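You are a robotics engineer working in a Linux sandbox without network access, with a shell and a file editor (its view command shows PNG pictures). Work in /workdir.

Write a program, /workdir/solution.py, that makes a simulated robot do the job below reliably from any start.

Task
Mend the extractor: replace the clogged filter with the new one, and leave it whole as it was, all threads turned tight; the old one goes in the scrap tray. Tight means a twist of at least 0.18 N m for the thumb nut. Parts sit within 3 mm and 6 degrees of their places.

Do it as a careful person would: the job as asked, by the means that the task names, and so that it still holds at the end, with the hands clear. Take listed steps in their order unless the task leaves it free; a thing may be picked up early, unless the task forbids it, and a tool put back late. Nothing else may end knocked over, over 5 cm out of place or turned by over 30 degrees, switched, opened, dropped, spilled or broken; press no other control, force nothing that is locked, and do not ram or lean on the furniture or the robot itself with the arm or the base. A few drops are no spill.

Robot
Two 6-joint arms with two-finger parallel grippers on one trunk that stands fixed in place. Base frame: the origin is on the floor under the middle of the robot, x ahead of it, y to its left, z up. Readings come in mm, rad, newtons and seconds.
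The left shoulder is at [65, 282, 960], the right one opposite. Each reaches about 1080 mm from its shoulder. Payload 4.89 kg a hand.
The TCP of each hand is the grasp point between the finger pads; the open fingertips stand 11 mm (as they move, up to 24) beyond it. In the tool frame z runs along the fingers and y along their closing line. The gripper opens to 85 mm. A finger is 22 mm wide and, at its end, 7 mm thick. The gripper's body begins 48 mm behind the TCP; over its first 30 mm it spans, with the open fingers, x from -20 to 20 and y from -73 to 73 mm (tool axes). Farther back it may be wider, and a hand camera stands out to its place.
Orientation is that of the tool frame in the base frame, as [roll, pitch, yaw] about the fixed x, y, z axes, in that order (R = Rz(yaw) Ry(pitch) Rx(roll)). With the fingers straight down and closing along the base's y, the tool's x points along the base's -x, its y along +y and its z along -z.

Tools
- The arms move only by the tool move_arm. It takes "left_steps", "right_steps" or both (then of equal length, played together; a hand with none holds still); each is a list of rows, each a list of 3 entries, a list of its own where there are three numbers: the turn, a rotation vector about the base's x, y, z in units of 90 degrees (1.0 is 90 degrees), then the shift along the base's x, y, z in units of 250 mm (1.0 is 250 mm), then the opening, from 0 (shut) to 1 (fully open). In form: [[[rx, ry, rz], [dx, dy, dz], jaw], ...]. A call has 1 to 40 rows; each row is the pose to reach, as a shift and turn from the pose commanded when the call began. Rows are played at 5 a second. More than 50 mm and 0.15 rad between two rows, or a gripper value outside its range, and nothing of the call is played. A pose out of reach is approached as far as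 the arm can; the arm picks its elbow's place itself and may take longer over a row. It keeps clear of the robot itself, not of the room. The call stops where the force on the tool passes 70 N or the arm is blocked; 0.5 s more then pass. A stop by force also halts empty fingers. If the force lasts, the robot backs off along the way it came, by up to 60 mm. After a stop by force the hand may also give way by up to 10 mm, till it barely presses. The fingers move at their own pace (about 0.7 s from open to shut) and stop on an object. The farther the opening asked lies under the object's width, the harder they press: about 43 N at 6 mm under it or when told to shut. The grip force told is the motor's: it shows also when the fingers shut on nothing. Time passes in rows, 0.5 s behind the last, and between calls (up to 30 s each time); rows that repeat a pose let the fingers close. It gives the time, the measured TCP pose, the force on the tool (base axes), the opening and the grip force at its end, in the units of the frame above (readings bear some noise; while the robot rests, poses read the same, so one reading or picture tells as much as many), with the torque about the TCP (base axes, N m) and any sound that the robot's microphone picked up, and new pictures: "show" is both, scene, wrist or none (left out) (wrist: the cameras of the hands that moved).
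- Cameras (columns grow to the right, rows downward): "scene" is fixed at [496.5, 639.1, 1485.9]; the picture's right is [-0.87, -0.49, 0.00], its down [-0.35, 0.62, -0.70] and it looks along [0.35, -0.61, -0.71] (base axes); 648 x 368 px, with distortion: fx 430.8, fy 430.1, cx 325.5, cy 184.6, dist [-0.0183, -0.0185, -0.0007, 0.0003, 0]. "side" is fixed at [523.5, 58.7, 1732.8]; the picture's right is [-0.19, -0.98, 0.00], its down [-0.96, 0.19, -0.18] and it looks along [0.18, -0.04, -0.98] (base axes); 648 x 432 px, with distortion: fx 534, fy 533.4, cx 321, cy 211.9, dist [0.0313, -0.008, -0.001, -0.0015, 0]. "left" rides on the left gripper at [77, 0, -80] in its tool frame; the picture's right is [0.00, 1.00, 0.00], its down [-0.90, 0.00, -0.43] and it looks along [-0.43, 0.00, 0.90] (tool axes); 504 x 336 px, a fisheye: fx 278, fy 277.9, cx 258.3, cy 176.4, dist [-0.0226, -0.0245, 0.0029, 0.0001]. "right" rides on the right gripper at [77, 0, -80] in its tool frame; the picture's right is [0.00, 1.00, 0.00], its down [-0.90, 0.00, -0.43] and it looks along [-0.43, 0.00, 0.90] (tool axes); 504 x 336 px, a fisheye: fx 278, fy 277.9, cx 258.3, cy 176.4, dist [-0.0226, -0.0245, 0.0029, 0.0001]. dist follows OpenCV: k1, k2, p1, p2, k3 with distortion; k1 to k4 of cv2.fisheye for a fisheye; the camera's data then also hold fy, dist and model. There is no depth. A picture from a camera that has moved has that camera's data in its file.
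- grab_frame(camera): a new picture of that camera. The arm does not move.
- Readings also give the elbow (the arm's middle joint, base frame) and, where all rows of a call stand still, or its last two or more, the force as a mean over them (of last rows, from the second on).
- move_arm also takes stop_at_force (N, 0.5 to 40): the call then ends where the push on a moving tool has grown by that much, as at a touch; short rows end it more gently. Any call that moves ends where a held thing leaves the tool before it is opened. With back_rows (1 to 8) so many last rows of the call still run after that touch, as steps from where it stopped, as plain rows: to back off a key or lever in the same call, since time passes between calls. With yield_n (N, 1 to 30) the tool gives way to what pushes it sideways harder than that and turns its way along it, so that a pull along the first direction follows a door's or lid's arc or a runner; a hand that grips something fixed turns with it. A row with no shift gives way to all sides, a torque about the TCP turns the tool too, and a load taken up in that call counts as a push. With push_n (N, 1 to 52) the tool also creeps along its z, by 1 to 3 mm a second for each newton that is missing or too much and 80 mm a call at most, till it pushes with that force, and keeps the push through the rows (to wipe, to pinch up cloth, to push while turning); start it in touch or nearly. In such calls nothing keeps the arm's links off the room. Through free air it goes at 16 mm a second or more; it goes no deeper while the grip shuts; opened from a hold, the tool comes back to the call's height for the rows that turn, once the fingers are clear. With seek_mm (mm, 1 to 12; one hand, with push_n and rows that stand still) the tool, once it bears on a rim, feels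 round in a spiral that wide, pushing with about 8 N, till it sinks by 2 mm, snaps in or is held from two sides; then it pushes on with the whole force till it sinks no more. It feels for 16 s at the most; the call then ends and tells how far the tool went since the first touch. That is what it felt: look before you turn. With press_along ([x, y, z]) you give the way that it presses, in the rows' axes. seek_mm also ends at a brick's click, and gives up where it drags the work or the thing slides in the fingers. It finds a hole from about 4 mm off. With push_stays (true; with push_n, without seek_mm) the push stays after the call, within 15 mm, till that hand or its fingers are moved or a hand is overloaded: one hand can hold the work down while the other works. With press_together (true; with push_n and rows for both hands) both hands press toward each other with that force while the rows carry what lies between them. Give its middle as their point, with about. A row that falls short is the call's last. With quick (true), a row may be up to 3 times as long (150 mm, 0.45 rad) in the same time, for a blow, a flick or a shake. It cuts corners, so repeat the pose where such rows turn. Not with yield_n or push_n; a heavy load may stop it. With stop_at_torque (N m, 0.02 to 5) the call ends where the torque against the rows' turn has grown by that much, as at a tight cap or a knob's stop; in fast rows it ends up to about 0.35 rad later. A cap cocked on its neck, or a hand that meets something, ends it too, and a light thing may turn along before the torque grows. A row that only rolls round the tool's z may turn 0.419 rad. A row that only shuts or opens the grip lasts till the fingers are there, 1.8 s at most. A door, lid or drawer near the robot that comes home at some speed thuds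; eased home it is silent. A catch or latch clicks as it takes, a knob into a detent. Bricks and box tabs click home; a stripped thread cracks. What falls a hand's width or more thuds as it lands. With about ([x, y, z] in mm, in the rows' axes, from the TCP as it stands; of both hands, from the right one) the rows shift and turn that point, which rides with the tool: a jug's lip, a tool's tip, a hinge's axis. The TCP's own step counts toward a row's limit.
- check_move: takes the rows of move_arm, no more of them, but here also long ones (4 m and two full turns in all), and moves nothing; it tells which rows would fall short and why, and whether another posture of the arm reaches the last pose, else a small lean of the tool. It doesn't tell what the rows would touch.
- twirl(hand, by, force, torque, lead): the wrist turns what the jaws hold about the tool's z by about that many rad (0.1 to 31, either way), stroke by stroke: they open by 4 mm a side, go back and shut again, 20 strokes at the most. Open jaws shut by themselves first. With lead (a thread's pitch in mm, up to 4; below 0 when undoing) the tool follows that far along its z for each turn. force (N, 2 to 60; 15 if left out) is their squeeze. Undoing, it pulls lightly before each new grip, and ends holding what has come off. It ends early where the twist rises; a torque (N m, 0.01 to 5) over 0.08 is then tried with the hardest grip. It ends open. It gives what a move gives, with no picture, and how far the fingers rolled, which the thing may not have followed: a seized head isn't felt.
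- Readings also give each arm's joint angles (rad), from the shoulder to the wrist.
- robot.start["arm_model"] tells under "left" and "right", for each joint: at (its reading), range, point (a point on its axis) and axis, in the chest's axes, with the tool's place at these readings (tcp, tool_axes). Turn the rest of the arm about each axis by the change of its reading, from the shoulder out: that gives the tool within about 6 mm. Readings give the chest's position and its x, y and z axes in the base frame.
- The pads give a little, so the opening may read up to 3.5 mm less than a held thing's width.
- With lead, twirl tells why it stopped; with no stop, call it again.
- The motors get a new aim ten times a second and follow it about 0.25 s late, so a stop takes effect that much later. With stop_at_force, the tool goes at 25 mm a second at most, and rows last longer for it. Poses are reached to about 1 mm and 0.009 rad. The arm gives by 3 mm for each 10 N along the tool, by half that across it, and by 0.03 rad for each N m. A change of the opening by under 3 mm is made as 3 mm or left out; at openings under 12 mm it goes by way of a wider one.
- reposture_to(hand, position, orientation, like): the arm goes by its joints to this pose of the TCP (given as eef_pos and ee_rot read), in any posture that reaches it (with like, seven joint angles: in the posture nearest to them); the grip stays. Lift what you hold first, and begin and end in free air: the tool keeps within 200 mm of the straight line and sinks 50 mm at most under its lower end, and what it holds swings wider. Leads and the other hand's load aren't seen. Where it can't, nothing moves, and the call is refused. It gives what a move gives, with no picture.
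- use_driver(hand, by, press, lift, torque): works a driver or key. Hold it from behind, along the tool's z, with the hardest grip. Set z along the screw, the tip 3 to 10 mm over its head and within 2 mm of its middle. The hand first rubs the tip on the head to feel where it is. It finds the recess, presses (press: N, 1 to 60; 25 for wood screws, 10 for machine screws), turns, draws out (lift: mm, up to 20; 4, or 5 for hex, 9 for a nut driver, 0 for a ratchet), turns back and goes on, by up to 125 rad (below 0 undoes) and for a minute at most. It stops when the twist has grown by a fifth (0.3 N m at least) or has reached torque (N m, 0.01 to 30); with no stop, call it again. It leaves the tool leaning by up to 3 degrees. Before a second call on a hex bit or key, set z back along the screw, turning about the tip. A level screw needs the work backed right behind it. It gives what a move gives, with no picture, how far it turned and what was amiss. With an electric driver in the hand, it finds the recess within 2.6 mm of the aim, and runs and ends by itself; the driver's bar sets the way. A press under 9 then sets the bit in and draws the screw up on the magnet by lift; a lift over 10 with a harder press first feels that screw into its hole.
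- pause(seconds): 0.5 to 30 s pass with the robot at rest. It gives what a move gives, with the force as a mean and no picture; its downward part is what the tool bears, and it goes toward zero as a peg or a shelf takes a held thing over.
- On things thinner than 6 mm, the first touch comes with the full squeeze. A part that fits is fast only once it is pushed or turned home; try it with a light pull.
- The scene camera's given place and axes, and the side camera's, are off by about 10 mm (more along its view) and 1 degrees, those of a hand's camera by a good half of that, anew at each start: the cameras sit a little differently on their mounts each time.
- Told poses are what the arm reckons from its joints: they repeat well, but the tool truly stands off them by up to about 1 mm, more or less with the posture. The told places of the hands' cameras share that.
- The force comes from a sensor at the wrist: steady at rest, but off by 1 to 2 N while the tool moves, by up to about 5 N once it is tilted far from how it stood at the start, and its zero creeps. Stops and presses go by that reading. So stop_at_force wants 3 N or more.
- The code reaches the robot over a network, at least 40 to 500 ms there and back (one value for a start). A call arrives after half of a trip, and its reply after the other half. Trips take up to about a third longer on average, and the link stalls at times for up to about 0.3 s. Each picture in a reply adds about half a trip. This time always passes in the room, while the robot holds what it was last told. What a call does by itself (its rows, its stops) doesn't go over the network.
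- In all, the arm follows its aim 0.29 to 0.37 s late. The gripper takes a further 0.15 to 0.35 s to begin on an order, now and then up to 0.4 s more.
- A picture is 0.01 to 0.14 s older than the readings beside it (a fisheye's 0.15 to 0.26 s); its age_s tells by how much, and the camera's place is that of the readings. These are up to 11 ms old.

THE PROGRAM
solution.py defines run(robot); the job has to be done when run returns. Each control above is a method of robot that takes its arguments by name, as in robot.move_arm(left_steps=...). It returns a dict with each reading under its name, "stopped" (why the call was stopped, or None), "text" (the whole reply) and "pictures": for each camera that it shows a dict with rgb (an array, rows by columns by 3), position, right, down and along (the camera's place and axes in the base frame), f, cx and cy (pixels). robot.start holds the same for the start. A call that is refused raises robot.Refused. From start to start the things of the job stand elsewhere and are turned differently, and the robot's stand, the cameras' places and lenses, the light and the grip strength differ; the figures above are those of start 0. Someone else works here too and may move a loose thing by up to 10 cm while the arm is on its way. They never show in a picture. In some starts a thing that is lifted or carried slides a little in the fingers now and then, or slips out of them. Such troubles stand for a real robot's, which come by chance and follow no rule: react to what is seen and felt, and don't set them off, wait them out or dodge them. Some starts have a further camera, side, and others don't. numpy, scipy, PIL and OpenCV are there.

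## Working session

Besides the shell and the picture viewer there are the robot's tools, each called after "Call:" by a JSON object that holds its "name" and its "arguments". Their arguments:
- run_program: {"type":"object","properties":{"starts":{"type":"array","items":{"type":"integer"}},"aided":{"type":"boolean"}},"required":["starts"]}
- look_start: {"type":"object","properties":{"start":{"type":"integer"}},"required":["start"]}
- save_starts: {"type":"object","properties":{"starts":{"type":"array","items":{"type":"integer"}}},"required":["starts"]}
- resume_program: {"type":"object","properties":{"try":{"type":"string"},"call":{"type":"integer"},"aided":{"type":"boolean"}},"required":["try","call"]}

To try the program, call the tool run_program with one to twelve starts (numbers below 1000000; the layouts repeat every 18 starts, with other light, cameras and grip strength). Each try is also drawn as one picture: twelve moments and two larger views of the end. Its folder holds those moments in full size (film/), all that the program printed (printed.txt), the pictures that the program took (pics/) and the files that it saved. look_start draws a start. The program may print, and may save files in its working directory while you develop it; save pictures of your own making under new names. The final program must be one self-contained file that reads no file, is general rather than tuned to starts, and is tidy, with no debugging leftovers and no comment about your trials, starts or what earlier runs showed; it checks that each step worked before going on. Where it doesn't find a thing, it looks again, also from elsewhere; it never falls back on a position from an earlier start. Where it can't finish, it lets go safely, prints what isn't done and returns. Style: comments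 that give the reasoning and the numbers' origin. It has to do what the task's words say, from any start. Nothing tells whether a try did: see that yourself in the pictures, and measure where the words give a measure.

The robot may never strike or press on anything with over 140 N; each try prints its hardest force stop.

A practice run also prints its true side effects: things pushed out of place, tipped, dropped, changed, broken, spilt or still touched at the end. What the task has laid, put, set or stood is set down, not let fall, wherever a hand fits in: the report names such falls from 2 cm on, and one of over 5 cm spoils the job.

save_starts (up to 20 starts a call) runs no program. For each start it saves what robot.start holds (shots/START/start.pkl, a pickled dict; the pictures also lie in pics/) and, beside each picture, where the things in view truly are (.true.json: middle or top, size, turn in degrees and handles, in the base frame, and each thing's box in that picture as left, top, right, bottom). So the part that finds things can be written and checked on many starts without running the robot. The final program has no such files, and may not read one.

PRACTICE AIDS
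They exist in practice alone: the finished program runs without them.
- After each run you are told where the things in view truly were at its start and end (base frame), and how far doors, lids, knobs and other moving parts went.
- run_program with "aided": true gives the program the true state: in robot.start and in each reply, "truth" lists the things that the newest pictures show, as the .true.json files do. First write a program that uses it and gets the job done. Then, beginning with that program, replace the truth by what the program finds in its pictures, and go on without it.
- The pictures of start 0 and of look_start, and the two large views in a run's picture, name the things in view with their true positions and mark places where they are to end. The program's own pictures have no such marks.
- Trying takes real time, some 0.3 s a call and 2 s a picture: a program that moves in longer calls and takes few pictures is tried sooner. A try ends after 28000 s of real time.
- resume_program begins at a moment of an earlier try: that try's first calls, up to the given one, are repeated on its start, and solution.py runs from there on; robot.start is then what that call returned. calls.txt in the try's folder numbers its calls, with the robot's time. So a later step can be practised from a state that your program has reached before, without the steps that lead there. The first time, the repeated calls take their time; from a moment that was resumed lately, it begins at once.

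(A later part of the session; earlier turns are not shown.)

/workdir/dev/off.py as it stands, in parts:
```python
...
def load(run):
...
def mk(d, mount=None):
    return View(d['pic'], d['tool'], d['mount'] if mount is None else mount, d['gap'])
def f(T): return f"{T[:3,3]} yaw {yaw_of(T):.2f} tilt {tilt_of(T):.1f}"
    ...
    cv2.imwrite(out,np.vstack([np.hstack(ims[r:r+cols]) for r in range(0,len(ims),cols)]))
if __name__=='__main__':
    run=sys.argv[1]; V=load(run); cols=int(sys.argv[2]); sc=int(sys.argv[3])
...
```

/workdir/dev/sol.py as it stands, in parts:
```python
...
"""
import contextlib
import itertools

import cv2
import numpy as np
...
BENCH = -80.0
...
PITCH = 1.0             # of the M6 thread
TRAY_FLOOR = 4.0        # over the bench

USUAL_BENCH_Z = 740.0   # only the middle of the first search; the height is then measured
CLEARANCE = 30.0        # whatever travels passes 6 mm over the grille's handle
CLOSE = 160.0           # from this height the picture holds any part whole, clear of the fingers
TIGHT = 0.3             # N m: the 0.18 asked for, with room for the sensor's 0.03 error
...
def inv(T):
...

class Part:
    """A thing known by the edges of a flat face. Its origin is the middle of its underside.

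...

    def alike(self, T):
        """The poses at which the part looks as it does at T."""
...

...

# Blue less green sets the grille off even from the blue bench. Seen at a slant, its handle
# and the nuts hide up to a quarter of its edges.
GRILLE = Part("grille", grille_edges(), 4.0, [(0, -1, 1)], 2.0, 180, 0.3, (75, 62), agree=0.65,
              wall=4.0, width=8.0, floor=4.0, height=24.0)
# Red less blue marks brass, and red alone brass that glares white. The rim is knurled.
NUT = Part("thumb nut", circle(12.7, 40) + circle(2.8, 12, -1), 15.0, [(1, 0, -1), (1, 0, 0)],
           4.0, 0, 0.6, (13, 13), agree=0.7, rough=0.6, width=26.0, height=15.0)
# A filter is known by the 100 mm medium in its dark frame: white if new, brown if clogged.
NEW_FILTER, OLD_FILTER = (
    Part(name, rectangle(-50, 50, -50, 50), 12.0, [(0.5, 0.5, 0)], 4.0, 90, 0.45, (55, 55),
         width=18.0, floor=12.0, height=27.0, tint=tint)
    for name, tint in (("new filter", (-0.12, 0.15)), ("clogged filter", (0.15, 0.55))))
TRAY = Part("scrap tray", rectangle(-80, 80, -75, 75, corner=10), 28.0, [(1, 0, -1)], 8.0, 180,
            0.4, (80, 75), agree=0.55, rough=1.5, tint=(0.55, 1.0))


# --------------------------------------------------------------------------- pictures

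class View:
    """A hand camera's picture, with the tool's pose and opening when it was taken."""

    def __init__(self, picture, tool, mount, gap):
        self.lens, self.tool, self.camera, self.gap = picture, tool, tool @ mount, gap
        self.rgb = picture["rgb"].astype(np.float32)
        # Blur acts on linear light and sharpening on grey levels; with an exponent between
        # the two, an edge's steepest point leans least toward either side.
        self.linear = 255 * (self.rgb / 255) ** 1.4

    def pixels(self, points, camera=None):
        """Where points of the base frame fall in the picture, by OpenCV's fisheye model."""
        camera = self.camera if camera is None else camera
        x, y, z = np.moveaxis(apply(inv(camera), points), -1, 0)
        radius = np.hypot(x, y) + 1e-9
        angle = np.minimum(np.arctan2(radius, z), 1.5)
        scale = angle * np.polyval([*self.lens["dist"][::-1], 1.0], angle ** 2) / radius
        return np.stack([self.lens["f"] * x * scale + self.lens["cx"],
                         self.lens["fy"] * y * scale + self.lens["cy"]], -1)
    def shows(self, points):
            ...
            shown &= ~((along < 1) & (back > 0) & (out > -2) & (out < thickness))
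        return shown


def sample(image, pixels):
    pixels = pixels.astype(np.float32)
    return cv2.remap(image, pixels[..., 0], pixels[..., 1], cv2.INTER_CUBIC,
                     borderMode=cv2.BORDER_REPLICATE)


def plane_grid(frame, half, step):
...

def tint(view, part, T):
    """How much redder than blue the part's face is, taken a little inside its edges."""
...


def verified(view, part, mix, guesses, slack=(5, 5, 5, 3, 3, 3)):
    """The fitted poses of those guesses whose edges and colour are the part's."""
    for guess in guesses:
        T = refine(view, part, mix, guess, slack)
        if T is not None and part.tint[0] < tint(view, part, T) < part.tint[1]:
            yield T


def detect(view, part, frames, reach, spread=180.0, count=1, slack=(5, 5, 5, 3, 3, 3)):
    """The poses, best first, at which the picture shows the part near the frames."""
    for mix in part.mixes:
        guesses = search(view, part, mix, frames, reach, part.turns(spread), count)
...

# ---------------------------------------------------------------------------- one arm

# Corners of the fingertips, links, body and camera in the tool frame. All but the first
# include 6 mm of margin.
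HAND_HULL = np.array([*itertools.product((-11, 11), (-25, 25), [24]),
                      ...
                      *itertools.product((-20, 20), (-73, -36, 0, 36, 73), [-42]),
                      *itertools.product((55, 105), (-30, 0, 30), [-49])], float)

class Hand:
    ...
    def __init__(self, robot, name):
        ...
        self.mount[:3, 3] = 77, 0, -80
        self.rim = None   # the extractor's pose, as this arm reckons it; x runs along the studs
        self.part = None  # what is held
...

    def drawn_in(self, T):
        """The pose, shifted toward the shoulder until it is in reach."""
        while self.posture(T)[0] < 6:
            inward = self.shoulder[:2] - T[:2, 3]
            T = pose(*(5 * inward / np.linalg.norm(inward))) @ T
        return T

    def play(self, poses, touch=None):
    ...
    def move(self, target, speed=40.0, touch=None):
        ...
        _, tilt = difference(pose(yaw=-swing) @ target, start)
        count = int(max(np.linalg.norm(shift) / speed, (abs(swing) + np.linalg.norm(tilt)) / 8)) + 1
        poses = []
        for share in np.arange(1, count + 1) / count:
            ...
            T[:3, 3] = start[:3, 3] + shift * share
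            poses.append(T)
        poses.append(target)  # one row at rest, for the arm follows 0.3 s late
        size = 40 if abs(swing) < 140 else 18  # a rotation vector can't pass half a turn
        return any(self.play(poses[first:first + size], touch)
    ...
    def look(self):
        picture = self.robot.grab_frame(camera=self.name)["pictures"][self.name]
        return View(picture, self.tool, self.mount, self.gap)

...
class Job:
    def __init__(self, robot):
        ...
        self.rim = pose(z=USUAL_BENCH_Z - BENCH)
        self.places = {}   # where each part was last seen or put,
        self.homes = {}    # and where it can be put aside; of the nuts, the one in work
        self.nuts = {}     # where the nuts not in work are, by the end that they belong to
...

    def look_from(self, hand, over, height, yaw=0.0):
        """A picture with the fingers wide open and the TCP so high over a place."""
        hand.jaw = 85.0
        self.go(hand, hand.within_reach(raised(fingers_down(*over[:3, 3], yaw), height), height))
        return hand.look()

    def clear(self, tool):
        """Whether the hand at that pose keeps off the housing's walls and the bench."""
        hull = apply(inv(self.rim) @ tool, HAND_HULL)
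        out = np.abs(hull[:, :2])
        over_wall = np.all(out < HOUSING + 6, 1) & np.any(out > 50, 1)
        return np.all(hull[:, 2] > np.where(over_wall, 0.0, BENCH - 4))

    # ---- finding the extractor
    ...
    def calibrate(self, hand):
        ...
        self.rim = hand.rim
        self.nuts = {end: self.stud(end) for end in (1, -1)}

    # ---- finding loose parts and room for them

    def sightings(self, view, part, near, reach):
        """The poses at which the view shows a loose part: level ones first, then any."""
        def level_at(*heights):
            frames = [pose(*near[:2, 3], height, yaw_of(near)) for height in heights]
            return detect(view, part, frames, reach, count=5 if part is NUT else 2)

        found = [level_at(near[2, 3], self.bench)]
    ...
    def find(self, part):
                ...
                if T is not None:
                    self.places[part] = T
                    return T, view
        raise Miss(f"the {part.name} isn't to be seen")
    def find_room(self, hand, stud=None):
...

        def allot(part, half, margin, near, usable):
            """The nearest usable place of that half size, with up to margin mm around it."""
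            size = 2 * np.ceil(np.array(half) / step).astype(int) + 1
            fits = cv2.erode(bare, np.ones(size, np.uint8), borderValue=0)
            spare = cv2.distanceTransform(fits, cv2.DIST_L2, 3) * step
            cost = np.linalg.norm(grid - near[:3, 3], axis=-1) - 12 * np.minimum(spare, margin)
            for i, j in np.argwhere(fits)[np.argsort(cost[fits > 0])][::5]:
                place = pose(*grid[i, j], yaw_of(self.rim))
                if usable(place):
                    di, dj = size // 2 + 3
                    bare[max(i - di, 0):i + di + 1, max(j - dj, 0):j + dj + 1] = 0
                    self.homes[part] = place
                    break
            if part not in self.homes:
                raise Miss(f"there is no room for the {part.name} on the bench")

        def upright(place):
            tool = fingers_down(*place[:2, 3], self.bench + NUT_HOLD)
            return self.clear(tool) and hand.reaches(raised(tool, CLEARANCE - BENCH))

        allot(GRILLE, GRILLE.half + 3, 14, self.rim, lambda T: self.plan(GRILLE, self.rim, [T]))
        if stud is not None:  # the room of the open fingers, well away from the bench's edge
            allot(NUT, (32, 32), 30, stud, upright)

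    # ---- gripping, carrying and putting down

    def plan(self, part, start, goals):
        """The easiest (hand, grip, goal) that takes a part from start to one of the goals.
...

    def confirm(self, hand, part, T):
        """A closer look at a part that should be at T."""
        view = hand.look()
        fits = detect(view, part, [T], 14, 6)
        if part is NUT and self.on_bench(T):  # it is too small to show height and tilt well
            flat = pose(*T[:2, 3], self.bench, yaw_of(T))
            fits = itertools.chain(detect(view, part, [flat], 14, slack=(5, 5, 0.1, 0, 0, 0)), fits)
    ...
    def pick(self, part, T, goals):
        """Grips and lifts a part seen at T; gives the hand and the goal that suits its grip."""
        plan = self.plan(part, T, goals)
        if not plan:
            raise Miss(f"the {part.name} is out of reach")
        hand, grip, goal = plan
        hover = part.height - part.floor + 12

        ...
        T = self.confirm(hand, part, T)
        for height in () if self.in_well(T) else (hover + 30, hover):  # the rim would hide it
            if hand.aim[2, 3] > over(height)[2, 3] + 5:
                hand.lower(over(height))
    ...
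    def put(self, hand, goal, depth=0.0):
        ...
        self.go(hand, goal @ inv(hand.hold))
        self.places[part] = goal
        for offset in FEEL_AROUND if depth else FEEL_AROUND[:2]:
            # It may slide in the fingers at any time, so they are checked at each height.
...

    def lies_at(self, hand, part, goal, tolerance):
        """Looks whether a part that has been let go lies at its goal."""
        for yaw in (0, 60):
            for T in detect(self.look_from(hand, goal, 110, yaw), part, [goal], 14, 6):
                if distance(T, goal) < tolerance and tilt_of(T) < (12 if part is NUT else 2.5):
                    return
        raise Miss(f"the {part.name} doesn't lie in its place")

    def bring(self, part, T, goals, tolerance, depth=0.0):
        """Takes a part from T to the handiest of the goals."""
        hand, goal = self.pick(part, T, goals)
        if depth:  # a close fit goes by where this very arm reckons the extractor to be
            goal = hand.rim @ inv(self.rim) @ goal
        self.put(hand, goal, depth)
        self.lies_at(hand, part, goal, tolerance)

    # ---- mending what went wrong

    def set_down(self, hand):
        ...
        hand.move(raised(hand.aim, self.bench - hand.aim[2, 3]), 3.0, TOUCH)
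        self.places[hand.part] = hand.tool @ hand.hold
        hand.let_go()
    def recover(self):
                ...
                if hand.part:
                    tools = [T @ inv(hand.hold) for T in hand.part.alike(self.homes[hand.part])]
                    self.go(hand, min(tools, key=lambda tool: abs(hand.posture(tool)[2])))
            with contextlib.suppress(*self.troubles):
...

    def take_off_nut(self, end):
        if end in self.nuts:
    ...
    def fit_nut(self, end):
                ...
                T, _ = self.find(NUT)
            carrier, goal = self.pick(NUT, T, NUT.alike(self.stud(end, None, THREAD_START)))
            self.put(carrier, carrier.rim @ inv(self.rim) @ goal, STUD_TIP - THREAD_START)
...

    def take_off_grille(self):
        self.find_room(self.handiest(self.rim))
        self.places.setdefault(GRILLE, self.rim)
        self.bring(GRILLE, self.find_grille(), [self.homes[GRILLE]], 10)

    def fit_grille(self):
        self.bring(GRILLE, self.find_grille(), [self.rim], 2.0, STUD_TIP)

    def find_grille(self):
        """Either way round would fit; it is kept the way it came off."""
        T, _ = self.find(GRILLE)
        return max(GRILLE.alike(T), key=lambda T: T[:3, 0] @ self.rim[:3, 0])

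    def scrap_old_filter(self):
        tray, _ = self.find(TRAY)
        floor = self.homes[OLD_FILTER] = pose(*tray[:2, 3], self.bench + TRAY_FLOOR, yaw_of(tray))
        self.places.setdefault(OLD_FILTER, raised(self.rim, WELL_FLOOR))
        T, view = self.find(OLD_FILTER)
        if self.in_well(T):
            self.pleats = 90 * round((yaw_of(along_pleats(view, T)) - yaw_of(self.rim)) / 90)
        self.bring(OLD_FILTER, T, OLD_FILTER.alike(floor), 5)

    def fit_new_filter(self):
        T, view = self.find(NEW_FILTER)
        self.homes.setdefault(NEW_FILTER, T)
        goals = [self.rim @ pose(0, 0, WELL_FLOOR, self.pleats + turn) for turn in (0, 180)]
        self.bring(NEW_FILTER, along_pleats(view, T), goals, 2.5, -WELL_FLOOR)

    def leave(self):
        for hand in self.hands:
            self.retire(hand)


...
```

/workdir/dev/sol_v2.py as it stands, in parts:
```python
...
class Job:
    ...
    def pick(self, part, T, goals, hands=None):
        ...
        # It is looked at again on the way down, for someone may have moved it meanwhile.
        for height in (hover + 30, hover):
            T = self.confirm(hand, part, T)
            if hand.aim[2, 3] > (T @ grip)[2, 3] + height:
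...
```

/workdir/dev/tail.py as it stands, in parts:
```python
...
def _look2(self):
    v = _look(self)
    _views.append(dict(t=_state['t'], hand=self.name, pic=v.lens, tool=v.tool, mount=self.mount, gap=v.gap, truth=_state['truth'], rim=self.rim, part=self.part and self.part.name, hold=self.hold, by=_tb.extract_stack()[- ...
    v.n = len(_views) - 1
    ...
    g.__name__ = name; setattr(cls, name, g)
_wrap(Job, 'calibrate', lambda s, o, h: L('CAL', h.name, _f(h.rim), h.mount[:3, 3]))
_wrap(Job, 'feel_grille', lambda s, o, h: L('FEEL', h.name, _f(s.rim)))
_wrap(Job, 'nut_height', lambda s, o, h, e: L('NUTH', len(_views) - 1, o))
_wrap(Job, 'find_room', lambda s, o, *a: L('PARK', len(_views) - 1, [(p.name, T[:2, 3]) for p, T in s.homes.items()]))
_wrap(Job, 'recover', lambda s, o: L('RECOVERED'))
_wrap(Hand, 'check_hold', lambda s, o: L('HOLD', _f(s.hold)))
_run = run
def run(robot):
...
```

View /workdir/dev/g.png

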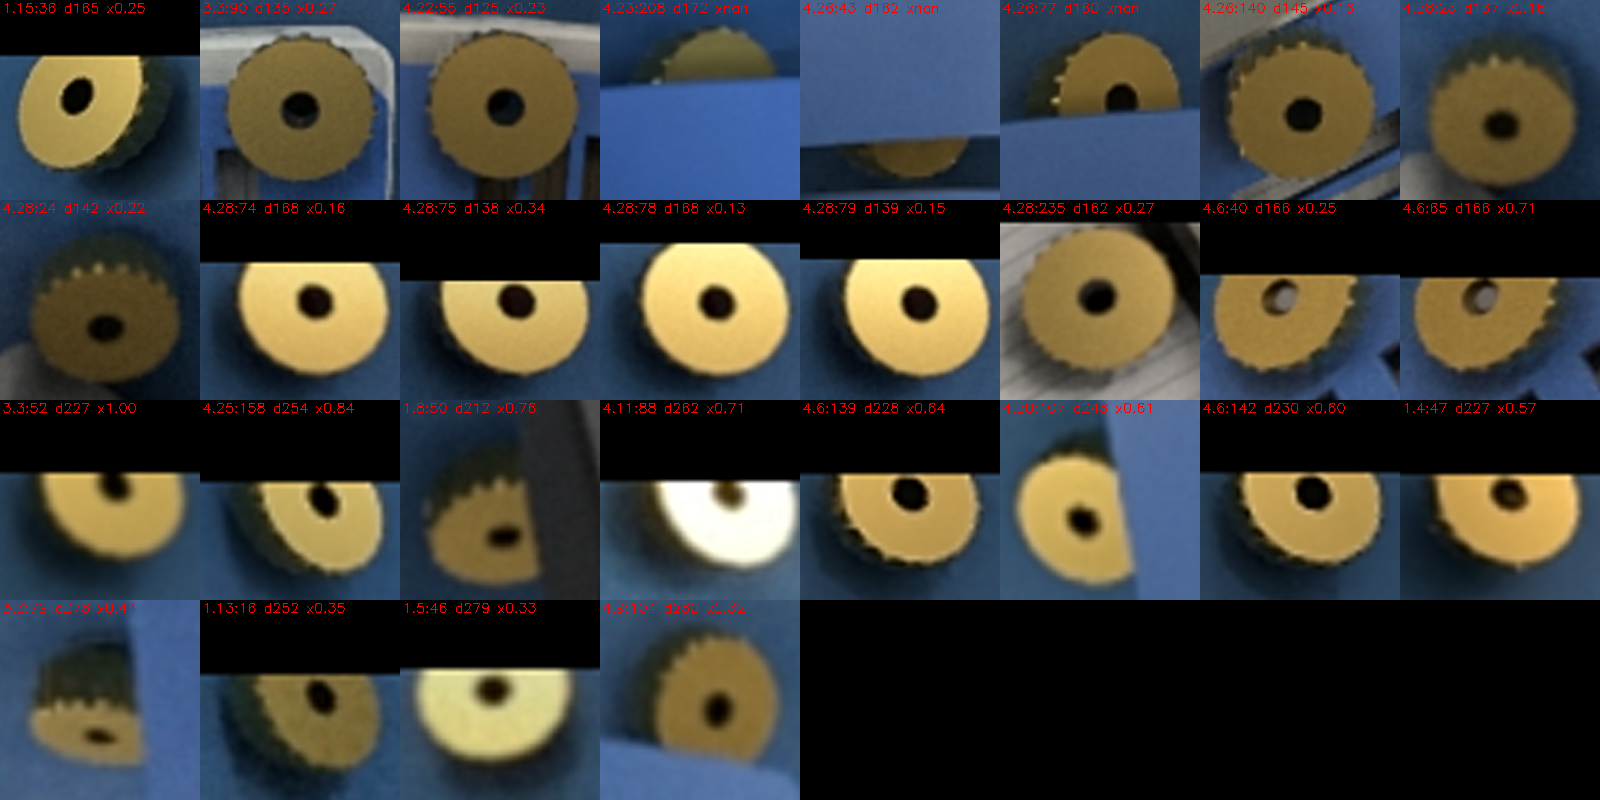

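```bash
cd /workdir/dev && cat > ed1.py <<'EOF'
s=open('sol_v3.py').read()
def rep(a,b,n=1):
    global s
    assert s.count(a)==n,(s.count(a),a)
    s=s.replace(a,b)
def between(a,b,new):
    global s
    i=s.index(a); j=s.index(b,i); assert s.count(a)==1,a
    s=s[:i]+new+s[j:]

rep("import contextlib\nimport itertools\n","import contextlib\nimport itertools\nfrom dataclasses import dataclass, replace\n")

between("class Part:","    def alike(self, T):",'''@dataclass(eq=False)
class Part:
    """A thing known by the edges of a flat face. Its origin is the middle of its underside."""

    name: str
    edges: list
    top: float             # the height of that face
    half: tuple            # half the length and width of the whole
    period: int            # the turn after which it looks the same; 0 if it is round
    mixes: list            # blends of red, green and blue, in one of which the face outshines
    contrast: float        # what borders it by so many grey levels a pixel
    least: float           # the lowest believable search score
    agree: float           # the share of its edges that have to fit
    rough: float = 0.0     # how uneven they are
    wall: float = 0.0      # the depth of the side walls below the face, if of its colour
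    tint: tuple = (-2, 2)  # the range of View.tints on the face
    width: float = 0.0     # of what is gripped,
    floor: float = 0.0     # the height of its foot
    height: float = 0.0    # and of its top
    grip_yaws: range = range(0, 360, 15)
    grip_leans: range = range(-30, 31, 5)  # beyond 30, the camera hangs as low as the fingertips

    def __post_init__(self):
        edges = np.array(self.edges, float)
        self.points = np.column_stack([edges[:, :2], np.full(len(edges), self.top)])
        self.normals = np.column_stack([edges[:, 2:], np.zeros(len(edges))])
        self.radius = np.hypot(edges[:, 0], edges[:, 1]).max()
        self.mixes = np.array(self.mixes, np.float32)
        x, y = self.half
        self.hull = np.array([*itertools.product((-x, x), (-y, y), (0, self.top)),
                              (0, 0, self.height)])

    def grips(self):
        """Tool poses in the part's frame, each with its lean."""
        for lean, yaw in itertools.product(self.grip_leans, self.grip_yaws):
            # The lower corner of the 22 mm wide fingertips stays 1.5 mm over the floor. A
            # lean draws that corner back, so the tips go forward by a part of that.
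            tips = self.floor + 1.5 + 11 * abs(np.sin(np.radians(lean)))
            grip = pose(yaw=yaw) @ fingers_down(0.1 * lean, 0, tips, 0, lean)
            yield lean, grip @ pose(z=-fingertip(0))

''')

between("# Blue less green sets","# --------------------------------------------------------------------------- pictures",'''# Blue less green sets the grille off even from the blue bench. Seen at a slant, its handle
# and the nuts hide up to a quarter of its edges. The handle is a flat bar along x.
GRILLE = Part("grille", grille_edges(), top=GRILLE_TOP, half=(75, 62), period=180,
              mixes=[(0, -1, 1)], contrast=2, least=0.3, agree=0.65, wall=GRILLE_TOP,
              width=8, floor=GRILLE_TOP, height=24, grip_yaws=range(0, 360, 180))

# A filter is known by the 100 mm medium in its dark frame: white (tint 0) if new, brown
# (0.2) if clogged. In the well, the wall hides or shades one of its four edges.
NEW_FILTER = Part("new filter", rectangle(-50, 50, -50, 50), top=12, half=(55, 55), period=90,
                  mixes=[(0.5, 0.5, 0)], contrast=4, least=0.45, agree=0.7, tint=(-0.15, 0.09),
                  width=18, floor=12, height=27)
OLD_FILTER = replace(NEW_FILTER, name="clogged filter", tint=(0.09, 0.5))

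TRAY = Part("scrap tray", rectangle(-80, 80, -75, 75, corner=10), top=28, half=(80, 75),
            period=180, mixes=[(1, 0, -1)], contrast=8, least=0.4, agree=0.55, rough=1.5,
            tint=(0.5, 2))

# A nut is a knurled disc, 26 by 10, on a boss, 13 by 5. Red less blue marks brass, and red
# alone brass that glares white.
NUT = Part("thumb nut", circle(12.7, 40) + circle(2.8, 12, -1), top=15, half=(13, 13), period=0,
           mixes=[(1, 0, -1), (1, 0, 0)], contrast=4, least=0.6, agree=0.7, rough=0.6,
           width=26, height=15)
# One that has fallen may lie boss up, or on its side with the boss toward x. ROLL takes
# either a step toward upright, and it settles by the last 10 degrees itself. For that the
# tool swings from a lean of -55, where its body still clears the bench, to one of 25.
ROLL = pose(z=12) @ nudge([0, 0, 0, 0, 80, 0])
NUT_OVER = replace(NUT, edges=circle(12.7, 40), top=10, tint=(0.15, 0.7),
                   grip_leans=range(-55, 31, 5))
NUT_ASIDE = replace(NUT_OVER, top=13, period=360, floor=3, height=26, grip_yaws=range(0, 360, 180),
                    edges=[edge for edge in rectangle(-5, 5, -13, 13, corner=1.5, step=1.5)
                           if edge[0] < 5 or abs(edge[1]) > 8]
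                    + rectangle(5, 10, -6.5, 6.5, corner=1.5, step=1.5, open_side=True),
                    least=0.45, agree=0.6)


''')
rep('''                    edges=[edge for edge in rectangle(-5, 5, -13, 13, corner=1.5, step=1.5)
                           if edge[0] < 5 or abs(edge[1]) > 8]
                    + rectangle(5, 10, -6.5, 6.5, corner=1.5, step=1.5, open_side=True),
                    least=0.45, agree=0.6)''','''                    edges=nut_profile(), least=0.45, agree=0.6)''')
rep('''@dataclass(eq=False)''','''def nut_profile():
    """The disc and the boss side by side, without the edge along which they meet."""
    edges = (rectangle(-5, 5, -13, 13, corner=1.5, step=1)
             + rectangle(5, 10, -6.5, 6.5, corner=1.5, step=1))
    return [edge for edge in edges if edge[0] != 5 or abs(edge[1]) > 8]


@dataclass(eq=False)''')

rep('''    def __init__(self, picture, tool, mount, gap):
        self.lens, self.tool, self.camera, self.gap = picture, tool, tool @ mount, gap
''','''    def __init__(self, picture, tool, mount, gap, cast):
        self.lens, self.tool, self.camera, self.gap = picture, tool, tool @ mount, gap
        self.cast = cast
''')
rep('''        return shown


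def sample(''','''        return shown

    def tints(self, points):
        """How much redder than blue a grid of points is, from -1 to 1, less the camera's cast."""
        red, _, blue = np.moveaxis(sample(cv2.blur(self.rgb, (3, 3)), self.pixels(points)), -1, 0)
        return (red - blue) / (red + blue + 1) - self.cast


def sample(''')
between("def tint(view, part, T):","def detect(",'''def verified(view, part, mix, guesses, slack=(5, 5, 5, 3, 3, 3)):
    """The fitted poses of those guesses whose edges and colour are the part's."""
    for guess in guesses:
        T = refine(view, part, mix, guess, slack)
        if T is not None:
            inside = apply(T, part.points * [0.85, 0.85, 1])
            if part.tint[0] < np.median(view.tints(inside[view.shows(inside)][None])) < part.tint[1]:
                yield T


''')
rep('''# ---------------------------------------------------------------------------- one arm

# Corners of the fingertips, links, body and camera in the tool frame. All but the first
# include 6 mm of margin.''','''def shows_boss(view, face):
    """Whether a nut's face is its underside.

    Close up, the plain top varies by up to 0.27 of its brightness; the boss's glints and
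    shade make that 0.55 or more.
    """
    ring = [[(x, y, 0) for x, y, _, _ in circle(radius, 36)] for radius in np.arange(5, 10.1, 0.5)]
    red = sample(cv2.GaussianBlur(view.rgb[..., 0], (0, 0), 0.7), view.pixels(apply(face, ring)))
    low, middle, high = np.percentile(red, [2, 50, 98])
    return high - low > 0.4 * middle


# ---------------------------------------------------------------------------- one arm

# Corners of the fingertips, links, body, camera and wrist in the tool frame. All but the
# first include 6 mm of margin.''')
rep('''                      *itertools.product((55, 105), (-30, 0, 30), [-49])], float)''','''                      *itertools.product((55, 105), (-30, 0, 30), [-49]),
                      *itertools.product((-42, 42), (-42, 42), (-78, -120, -160)),
                      *itertools.product((-70, 70), (-70, 70), [-240])], float)''')
rep('''        self.rim = None   # the extractor's''','''        self.cast = 0.0   # the tint that the camera gives to grey
        self.rim = None   # the extractor's''')
rep("return View(picture, self.tool, self.mount, self.gap)","return View(picture, self.tool, self.mount, self.gap, self.cast)")
rep('''    def drawn_in(self, T):
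        """The pose, shifted toward the shoulder until it is in reach."""
        while self.posture(T)[0] < 6:
            inward = self.shoulder[:2] - T[:2, 3]
            T = pose(*(5 * inward / np.linalg.norm(inward))) @ T
        return T
''','''    def drawn_in(self, T, spare=6.0):
        """The pose, shifted toward the shoulder until there is so much reach to spare."""
        while self.posture(T)[0] < spare:
            inward = self.shoulder[:2] - T[:2, 3]
            T = pose(*(inward / np.linalg.norm(inward))) @ T
        return T
''')
rep('''        count = int(max(np.linalg.norm(shift) / speed, (abs(swing) + np.linalg.norm(tilt)) / 8)) + 1
''','''        # A row may be 50 mm or 8.6 degrees long, and a degree moves the wrist by up to 6 mm.
        length, angle = np.linalg.norm(shift), abs(swing) + np.linalg.norm(tilt)
        count = int(max(length / speed, (length + 6 * angle) / 47)) + 1
''')
rep('''            poses.append(T)
        poses.append(target)  # one row at rest''','''            poses.append(self.drawn_in(T, 1.0))
        poses.append(poses[-1])  # one row at rest''')
rep('''        size = 40 if abs(swing) < 140 else 18 ''','''        size = 40 if angle < 160 else 20 ''')

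# ---- job
rep('''        self.places = {}   # where each part was last seen or put,
''','''        self.places = {}   # by name, where each part was last seen or put,
''')
rep('''    def look_from(self, hand, over, height, yaw=0.0):
        """A picture with the fingers wide open and the TCP so high over a place."""
        hand.jaw = 85.0
        self.go(hand, hand.within_reach(raised(fingers_down(*over[:3, 3], yaw), height), height))
        return hand.look()
''','''    def look_from(self, hand, over, height, yaw=0.0, lean=0.0):
        """A picture with the fingers wide open and the TCP so high over a place."""
        hand.jaw = 85.0
        tool = raised(fingers_down(*over[:3, 3], yaw, lean), height)
        self.go(hand, hand.within_reach(tool, height))
        return hand.look()
''')
rep('''        """Whether the hand at that pose keeps off the housing's walls and the bench."""
        hull = apply(inv(self.rim) @ tool, HAND_HULL)
        out = np.abs(hull[:, :2])
        over_wall = np.all(out < HOUSING + 6, 1) & np.any(out > 50, 1)
        return np.all(hull[:, 2] > np.where(over_wall, 0.0, BENCH - 4))
''','''        """Whether the hand at that pose keeps off the housing's walls, the bench and the leaflet."""
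        hull = apply(tool, HAND_HULL)
        out = np.abs(apply(inv(self.rim), hull)[:, :2])
        over_wall = np.all(out < HOUSING + 6, 1) & np.any(out > 50, 1)
        x, _, z = (hull - self.rim[:3, 3]).T
        return np.all((z > np.where(over_wall, 0.0, BENCH - 4)) & (x < LEAFLET + 0.7 * (z - BENCH)))
''')
rep('''TRAY_FLOOR = 4.0        # over the bench
''','''TRAY_FLOOR = 4.0        # over the bench
LEAFLET = 100.0         # its foot is at least so far beyond the extractor's middle; it leans away
''')
rep('''        self.nuts = {end: self.stud(end) for end in (1, -1)}

''','''        self.nuts = {end: self.stud(end) for end in (1, -1)}
        # The grey housing shows beside the grille, fully so on the camera's side.
        greys = []
        for edges in sights:
            side = np.sign(apply(inv(self.rim), edges.view.camera[:3, 3])[1])
            strip = apply(self.rim, [(x, 65 * side, 0) for x in range(-60, 61, 5)])
            greys.extend(edges.view.tints(strip[None])[0][edges.view.shows(strip)])
        hand.cast += np.median(greys)

''')
between("    def sightings(self, view, part, near, reach):","        def allot(",'''    def survey(self, part):
        """Views, each with the place it is aimed at: where the part was last, then all around."""
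        if part.name in self.places:
            last = self.places[part.name]
            yield self.look_from(self.handiest(last), last, CLOSE), last
        # The leaning views show what has fallen against the housing's walls.
        for x, y, height, yaw, lean in (
                (-110, 0, 230, 0, 0), (-60, 200, 230, -30, 0), (-60, -200, 230, 30, 0),
                (30, 120, 230, -90, 0), (30, -120, 230, 90, 0), (-60, 330, 230, 0, 0),
                (-60, -330, 230, 0, 0), (-20, -180, 160, 80, 25), (-20, 180, 160, -80, 25),
                (-160, 0, 160, 0, 25)):
            over = pose(x, y, BENCH) @ self.rim
            yield self.look_from(self.handiest(over), over, height, yaw, lean), over

    def sightings(self, view, part, near, reach=300):
        """The poses at which the view shows a loose part: level ones first, then any."""
        nut = part.name == NUT.name

        def level_at(*heights):
            frames = [pose(*near[:2, 3], height, yaw_of(near)) for height in heights]
            return detect(view, part, frames, reach, count=5 if nut else 2)

        found = [level_at(near[2, 3], self.bench)]
        if part is not TRAY:  # a part that has slipped may lie on anything and at any tilt
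            if not nut:
                mix = part.mixes[0]
                found.append(verified(view, part, mix, outlines(view, part, mix)))
            found.append(level_at(*(self.bench + np.arange(10, 101, 10))))
        told = list(self.nuts.values()) if nut else []
        for T in itertools.chain(*found):
            # What seems to lie beyond the leaflet's foot is a picture on it.
            x, _, z = T[:3, 3] - self.rim[:3, 3]
            if (x < LEAFLET + 20 and BENCH - 15 < z < 60 and tilt_of(T) < 80
                    and apart(T, near) < 1.5 * reach and all(apart(T, other) > 15 for other in told)):
                told.append(T)
                yield T

    def in_well(self, T):
        return distance(T, raised(self.rim, WELL_FLOOR)) < 6 and tilt_of(T) < 6

    def find(self, part):
        """The pose of a filter, the grille or the tray, and the view that shows it.

        What is seen from afar counts only once it has been seen from right above, too,
        unless it leans too steeply to be seen from there.
        """
        for view, over in self.survey(part):
            for T in self.sightings(view, part, over):
                close = view
                if distance(T, over) > 20 and tilt_of(T) < 35:
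                    close = self.look_from(self.handiest(T), T, CLOSE, yaw_of(view.tool))
                    T = next(self.sightings(close, part, T, 25), None)
                if T is not None:
                    self.places[part.name] = T
                    return T, close
        raise Miss(f"the {part.name} isn't to be seen")

    def bench_in(self, view):
        """A grid over the bench with its tints, nan where unseen, and where the sight lines end.

        They end on the grille where that hides the bench.
        """
        grid = plane_grid(raised(self.rim, BENCH), (420, 260), CELL)
        eye = view.camera[:3, 3]
        top = eye + (grid - eye) * (eye[2] - self.rim[2, 3] - GRILLE_TOP) / (eye[2] - self.bench)
        hidden = np.all(np.abs(apply(inv(self.rim), top)[..., :2]) < HOUSING + 5, -1)
        return (np.where(hidden[..., None], top, grid),
                np.where(view.shows(grid), view.tints(grid), np.nan))

    def brass_patches(self, view):
        """Places where a nut may lie, whichever way up."""
        grid, tints = self.bench_in(view)
        _, _, stats, middles = cv2.connectedComponentsWithStats(np.uint8(tints > 0.27))
        for (_, _, *size, _), (column, row) in zip(stats * CELL, middles):
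            T = pose(*grid[round(row), round(column)])
            if (10 < min(size) and max(size) < 70 and T[0, 3] < self.rim[0, 3] + LEAFLET + 20
                    and all(apart(T, other) > 22 for other in self.nuts.values())):
                yield T

    def find_nut(self):
        """The part that stands for the way the loose nut lies, and its pose."""
        for view, over in self.survey(NUT):
            for guess in itertools.chain(self.sightings(view, NUT, over), self.brass_patches(view)):
                close = self.look_from(self.handiest(guess), guess, 100)
                for part in (NUT, NUT_OVER):
                    for T in self.sightings(close, part, guess, 25):
                        return self.way_up(T @ pose(z=part.top))
                # The profile of a nut on its side is true only with the camera right above it.
                above = self.look_from(self.handiest(guess), pose(x=65) @ guess, 100)
                for T in detect(above, NUT_ASIDE, [guess], 25, slack=(5, 5, 0.1, 0, 0, 5)):
                    return NUT_ASIDE, T
        raise Miss("the thumb nut isn't to be seen")

    def way_up(self, face):
        """Takes a very close look at a nut's round face; gives the part and its pose."""
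        T = face @ pose(z=-NUT.top)
        hand, grip, _ = self.plan(NUT, T, [T])
        hand.jaw = NUT.width + 18
        self.go(hand, raised(T @ grip, 35))
        hand.lower(raised(T @ grip, 35))
        view = hand.look()
        for part in (NUT, NUT_OVER):
            for T in detect(view, part, [face @ pose(z=-part.top)], 14):
                face = T @ pose(z=part.top)
                part = NUT_OVER if shows_boss(view, face) else NUT
                return part, face @ pose(z=-part.top)
        raise Miss("the thumb nut is no longer where it was seen")

    def find_room(self, hand, stud=None):
        """Chooses bare bench for the grille and, beside that, for the nut of a stud."""
        grid, tints = self.bench_in(self.look_from(hand, pose(-130) @ self.rim, 200))
        bare = np.uint8((tints < -0.22) & (grid[..., 2] < self.bench + 1))  # the bench is blue

''')
between("        def allot(","    # ---- gripping, carrying",'''        def allot(part, half, margin, near, usable):
            """The nearest usable place of that half size, with up to margin mm around it."""
            size = 2 * np.ceil(np.array(half) / CELL).astype(int) + 1
            fits = cv2.erode(bare, np.ones(size, np.uint8), borderValue=0)
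            spare = cv2.distanceTransform(fits, cv2.DIST_L2, 3) * CELL
            cost = np.linalg.norm(grid - near[:3, 3], axis=-1) - 12 * np.minimum(spare, margin)
            for i, j in np.argwhere(fits)[np.argsort(cost[fits > 0])][::5]:
                place = pose(*grid[i, j], yaw_of(self.rim))
                if usable(place):
                    di, dj = size // 2 + 3
                    bare[max(i - di, 0):i + di + 1, max(j - dj, 0):j + dj + 1] = 0
                    self.homes[part.name] = place
                    break
            if part.name not in self.homes:
                raise Miss(f"there is no room for the {part.name} on the bench")

        def upright(place):
            tool = fingers_down(*place[:2, 3], self.bench + NUT_HOLD)
            return self.clear(tool) and hand.reaches(raised(tool, CLEARANCE - BENCH))

        allot(GRILLE, np.add(GRILLE.half, 3), 14, self.rim,
              lambda place: self.options(GRILLE, self.rim, [place]))
        if stud is not None:  # the room of the open fingers, well away from the bench's edge
            allot(NUT, (32, 32), 30, stud, upright)

''')
rep('''CLOSE = 160.0 ''','''CELL = 3.0              # of the map of the bench
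CLOSE = 160.0 ''')
between("    def plan(self, part, start, goals):","    def confirm(",'''    def options(self, part, start, goals):
        """Every (cost, hand, grip, goal) that takes a part from start to one of the goals.

        Leaning a grip adds reach and keeps the gripper's body off the housing.
        """
        def cost(hand, T, tool):
            """Upright, with reach and roll to spare, closing on a level line, and not barred."""
            slant = 180 - tilt_of(tool)
            lift = max(0.0, self.level - apply(T, part.hull)[:, 2].min())
            if slant > 57 or not (hand.reaches(raised(tool, lift)) and self.clear(tool)):
                return np.inf
            spare, _, roll = hand.posture(tool)
            barred = sum(distance(tool, other) < 20 and abs(tool[:3, 1] @ other[:3, 1]) > 0.8
                         for other in self.blocked)
            return (4 * slant + 0.2 * abs(roll) - 0.5 * min(spare, 60) + 60 * abs(tool[2, 1])
                    + 300 * barred)

        options = []
        for hand, (lean, grip) in itertools.product(self.hands, part.grips()):
            taking = abs(lean) + cost(hand, start, start @ grip)
            if taking < np.inf:
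                options += [(taking + cost(hand, goal, goal @ grip), hand, grip, goal)
                            for goal in goals]
        return [option for option in options if option[0] < np.inf]

    def plan(self, part, start, goals):
        """The easiest hand, grip and goal."""
        options = self.options(part, start, goals)
        if not options:
            raise Miss(f"the {part.name} is out of reach")
        return min(options, key=lambda option: option[0])[1:]

''')
rep('''        """A closer look at a part that should be at T."""
        view = hand.look()
        fits = detect(view, part, [T], 14, 6)
        if part is NUT and self.on_bench(T):  # it is too small to show height and tilt well
''','''        """A closer look at a part that should be at T, where a slanting view can show it."""
        if part is NUT_ASIDE or self.in_well(T):
            return T
        view = hand.look()
        fits = detect(view, part, [T], 14, 6)
        if part.name == NUT.name and self.on_bench(T):  # too small to show height and tilt well
''')
rep('''        plan = self.plan(part, T, goals)
        if not plan:
            raise Miss(f"the {part.name} is out of reach")
        hand, grip, goal = plan
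''','''        hand, grip, goal = self.plan(part, T, goals)
''')
rep('''        for height in () if self.in_well(T) else (hover + 30, hover):  # the rim would hide it
''','''        for height in (hover + 30, hover):
''')
rep("        self.places[part] = T\n        hand.lower(over(hover - 6))","        self.places[part.name] = T\n        hand.lower(over(hover - 6))")
rep("        self.places[part] = goal\n","        self.places[part.name] = goal\n")
between("    def lies_at(","    # ---- mending what went wrong",'''    def lies_at(self, hand, part, goal, tolerance):
        """Looks whether a part that has been let go lies at its goal, to so many mm and degrees."""
        for yaw in (0, 60):
            for T in detect(self.look_from(hand, goal, 110, yaw), part, [goal], 14, 6):
                if distance(T, goal) < tolerance and tilt_of(T) < tolerance:
                    return
        raise Miss(f"the {part.name} doesn't lie in its place")

    def bring(self, part, T, goals, tolerance, depth=0.0):
        """Takes a part from T to the handiest of the goals."""
        hand, goal = self.pick(part, T, goals)
        if depth:  # a close fit goes by where this very arm reckons the extractor to be
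            goal = hand.rim @ inv(self.rim) @ goal
        self.put(hand, goal, depth)
        self.lies_at(hand, part, goal, tolerance)

''')
rep("self.places[hand.part] = hand.tool @ hand.hold","self.places[hand.part.name] = hand.tool @ hand.hold")
rep('''                    tools = [T @ inv(hand.hold) for T in hand.part.alike(self.homes[hand.part])]
''','''                    home = self.homes[hand.part.name]
                    tools = [T @ inv(hand.hold) for T in hand.part.alike(home)]
''')
between("    def take_off_nut(self, end):","            carrier, goal = self.pick(NUT",'''    def upright_nut(self):
        """The loose nut's pose, once it stands upright on the bench.

        Only from there is it gripped squarely enough for a stud. One that has fallen is stood
        up in the room kept for the grille, which is on the extractor whenever a nut is in
        work. Where the arms can't reach to roll it as it lies, it is first laid so they can.
        """
        places = NUT.alike(self.homes[GRILLE.name])
        rolled = [place @ ROLL for place in places]
        for _ in range(6):  # four moves at the most
            part, T = self.find_nut()
            self.places[NUT.name] = T
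            if part is NUT and self.on_bench(T):
                return T
            handy = [place for place in places if self.options(NUT_ASIDE, place, rolled)]
            goals, makeshift = {NUT: (places, places),
                                NUT_OVER: ([place @ ROLL for place in handy], places),
                                NUT_ASIDE: (rolled, handy)}[part]
            hand, goal = self.pick(part, T, goals if self.options(part, T, goals) else makeshift)
            self.go(hand, goal @ inv(hand.hold))
            self.set_down(hand)
        raise Miss("the thumb nut doesn't stand upright")

    def take_off_nut(self, end):
        if end in self.nuts:
            self.places[NUT.name] = self.nuts.pop(end)
        hand = self.handiest(self.stud(end))
        self.find_room(hand, self.stud(end))
        home = self.homes[NUT.name]
        height = self.nut_height(hand, end)
        if height is None:  # it has slipped out of the fingers
            self.bring(NUT, self.upright_nut(), NUT.alike(home), 12)
        else:
            self.unscrew(hand, end, height if height > 2 else 0.0)
            self.put(hand, fingers_down(*home[:2, 3], self.bench + NUT_HOLD) @ hand.hold)
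            self.lies_at(hand, NUT, home, 12)
        self.nuts[end] = self.homes.pop(NUT.name)

    def fit_nut(self, end):
        if end in self.nuts:
            self.places[NUT.name] = self.homes[NUT.name] = self.nuts.pop(end)
        hand = self.handiest(self.stud(end))
        if self.nut_height(hand, end) is None:
            T = self.upright_nut()
''')
between("    def take_off_grille(self):","    def leave(self):",'''    def take_off_grille(self):
        self.find_room(self.handiest(self.rim))
        self.places.setdefault(GRILLE.name, self.rim)
        self.bring(GRILLE, self.find_grille(), [self.homes[GRILLE.name]], 10)

    def fit_grille(self):
        self.bring(GRILLE, self.find_grille(), [self.rim], 2.2, STUD_TIP)

    def find_grille(self):
        """Either way round would fit; it is kept the way it came off."""
        T, _ = self.find(GRILLE)
        return max(GRILLE.alike(T), key=lambda T: T[:3, 0] @ self.rim[:3, 0])

    def scrap_old_filter(self):
        tray, _ = self.find(TRAY)
        floor = pose(*tray[:2, 3], self.bench + TRAY_FLOOR, yaw_of(tray))
        well = raised(self.rim, WELL_FLOOR)
        self.homes[OLD_FILTER.name] = floor
        self.places.setdefault(OLD_FILTER.name, well)
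        T, view = self.find(OLD_FILTER)
        if self.in_well(T):  # which holds it to 1 mm, better than its shaded edges tell
            self.pleats = yaw_of(inv(well) @ along_pleats(view, well))
            T = well
        self.bring(OLD_FILTER, T, OLD_FILTER.alike(floor), 5)

    def fit_new_filter(self):
        T, view = self.find(NEW_FILTER)
        self.homes.setdefault(NEW_FILTER.name, T)
        goals = [self.rim @ pose(0, 0, WELL_FLOOR, self.pleats + turn) for turn in (0, 180)]
        self.bring(NEW_FILTER, along_pleats(view, T), goals, 5, -WELL_FLOOR)

''')
open('sol.py','w').write(s)
EOF
python3 ed1.py && python3 -m py_compile sol.py && wc -l sol.py && awk 'length>100' sol.py
```

```text
1241 sol.py
            if part.tint[0] < np.median(view.tints(inside[view.shows(inside)][None])) < part.tint[1]:
        """Whether the hand at that pose keeps off the housing's walls, the bench and the leaflet."""
                    and apart(T, near) < 1.5 * reach and all(apart(T, other) > 15 for other in told)):
                    fit = refine(view, NUT, mix, pose(*seat[:2, 3], T[2, 3]), (0.1, 0.1, 5, 0, 0, 0))
```

```bash
cd /workdir/dev && sed -i "s/d\['mount'\] if mount is None else mount, d\['gap'\])/d['mount'] if mount is None else mount, d['gap'], d.get('cast',0.06))/" off.py && cat >> off.py <<'EOF'
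def mkjob(rim):
    class R: pass
    r=R(); r.start=pickle.load(open('/workdir/shots/100/start.pkl','rb')); r.Refused=Miss
    j=Job(r); j.rim=rim
    for h in j.hands: h.rim=rim
    return j
EOF
python3 - <<'EOF'
s=open('off.py').read()
i=s.index("if __name__"); j=s.index("def mkjob")
open('off.py','w').write(s[:i]+s[j:]+s[i:j])
s=open('tail.py').read()
s=s.replace("gap=v.gap, truth","gap=v.gap, cast=v.cast, truth").replace("[(p.name, T[:2, 3]) for p, T in s.homes.items()]","[(p, T[:2, 3]) for p, T in s.homes.items()]").replace("h.mount[:3, 3]))","h.mount[:3, 3], f'cast {h.cast:.3f}'))")
s=s.replace("_run = run","""_wrap(Job, 'find_nut', lambda s, o: L('NUTIS', {NUT: 'UP', NUT_OVER: 'OVER', NUT_ASIDE: 'ASIDE'}[o[0]], _f(o[1])))
_wrap(Job, 'plan', lambda s, o, p, T, g: L('PLAN', o[0].name, 'tilt', round(180 - tilt_of(T @ o[1])), round(180 - tilt_of(o[2] @ o[1])), 'post', np.round(o[0].posture(T @ o[1])), np.round(o[0].posture(o[2] @ o[1])), 'goal', _f(o[2])))
_run = run""")
open('tail.py','w').write(s)
EOF
cat > t23.py <<'EOF'
from off import *
import glob,os
tot={}
for run in sorted(glob.glob('/workdir/runs/014_*')):
    run=os.path.basename(run); V=load(run); rim=[d['rim'] for d in V if d['rim'] is not None][-1]; J=mkjob(rim)
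    for i,d in enumerate(V):
        if d['part'] or d['rim'] is None or d['by']!='look_from': continue
        v=mk(d)
        if run=='014_start23' and d['hand']=='left': v.cast=-0.08
        N=[t for t in d['truth'] or [] if t['name']=='thumb nut' and t['centre'][2]>700 and v.shows(np.array(t['centre'])[None]).all()]
        if not any(t['tilt']>10 for t in N): continue
        P=list(J.brass_patches(v)); used=set()
        for t in N:
            k=min(range(len(P)),key=lambda k:np.linalg.norm(P[k][:2,3]-t['centre'][:2]),default=None)
            e=np.linalg.norm(P[k][:2,3]-t['centre'][:2]) if P else 99
            if e<30: used.add(k)
            tot.setdefault(('side' if 60<t['tilt']<120 else 'over' if t['tilt']>120 else 'up', t['centre'][2]>800),[]).append(e)
        tot.setdefault('false',[]).append(len(P)-len(used))
for k,x in tot.items():
    x=np.array(x); print(k,len(x),(x<25).mean().round(2),np.percentile(x,[10,50,75,90]))
EOF
time python3 t23.py
```

```text
('up', True) 97 0.81 [  5.75  10.02  15.85 159.23]
('over', False) 214 1.0 [1.71 3.38 5.82 8.41]
false 614 1.0 [0. 0. 1. 1.]
('up', False) 299 0.83 [  3.37   7.18  10.77 121.6 ]
('side', False) 345 0.85 [  3.88   9.72  16.57 103.83]
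('side', True) 146 0.7 [ 6.98 13.61 91.76 94.55]
('over', True) 19 1.0 [3.01 4.77 5.61 5.79]
real	0m35.459s
user	0m29.953s
sys	0m3.338s
```

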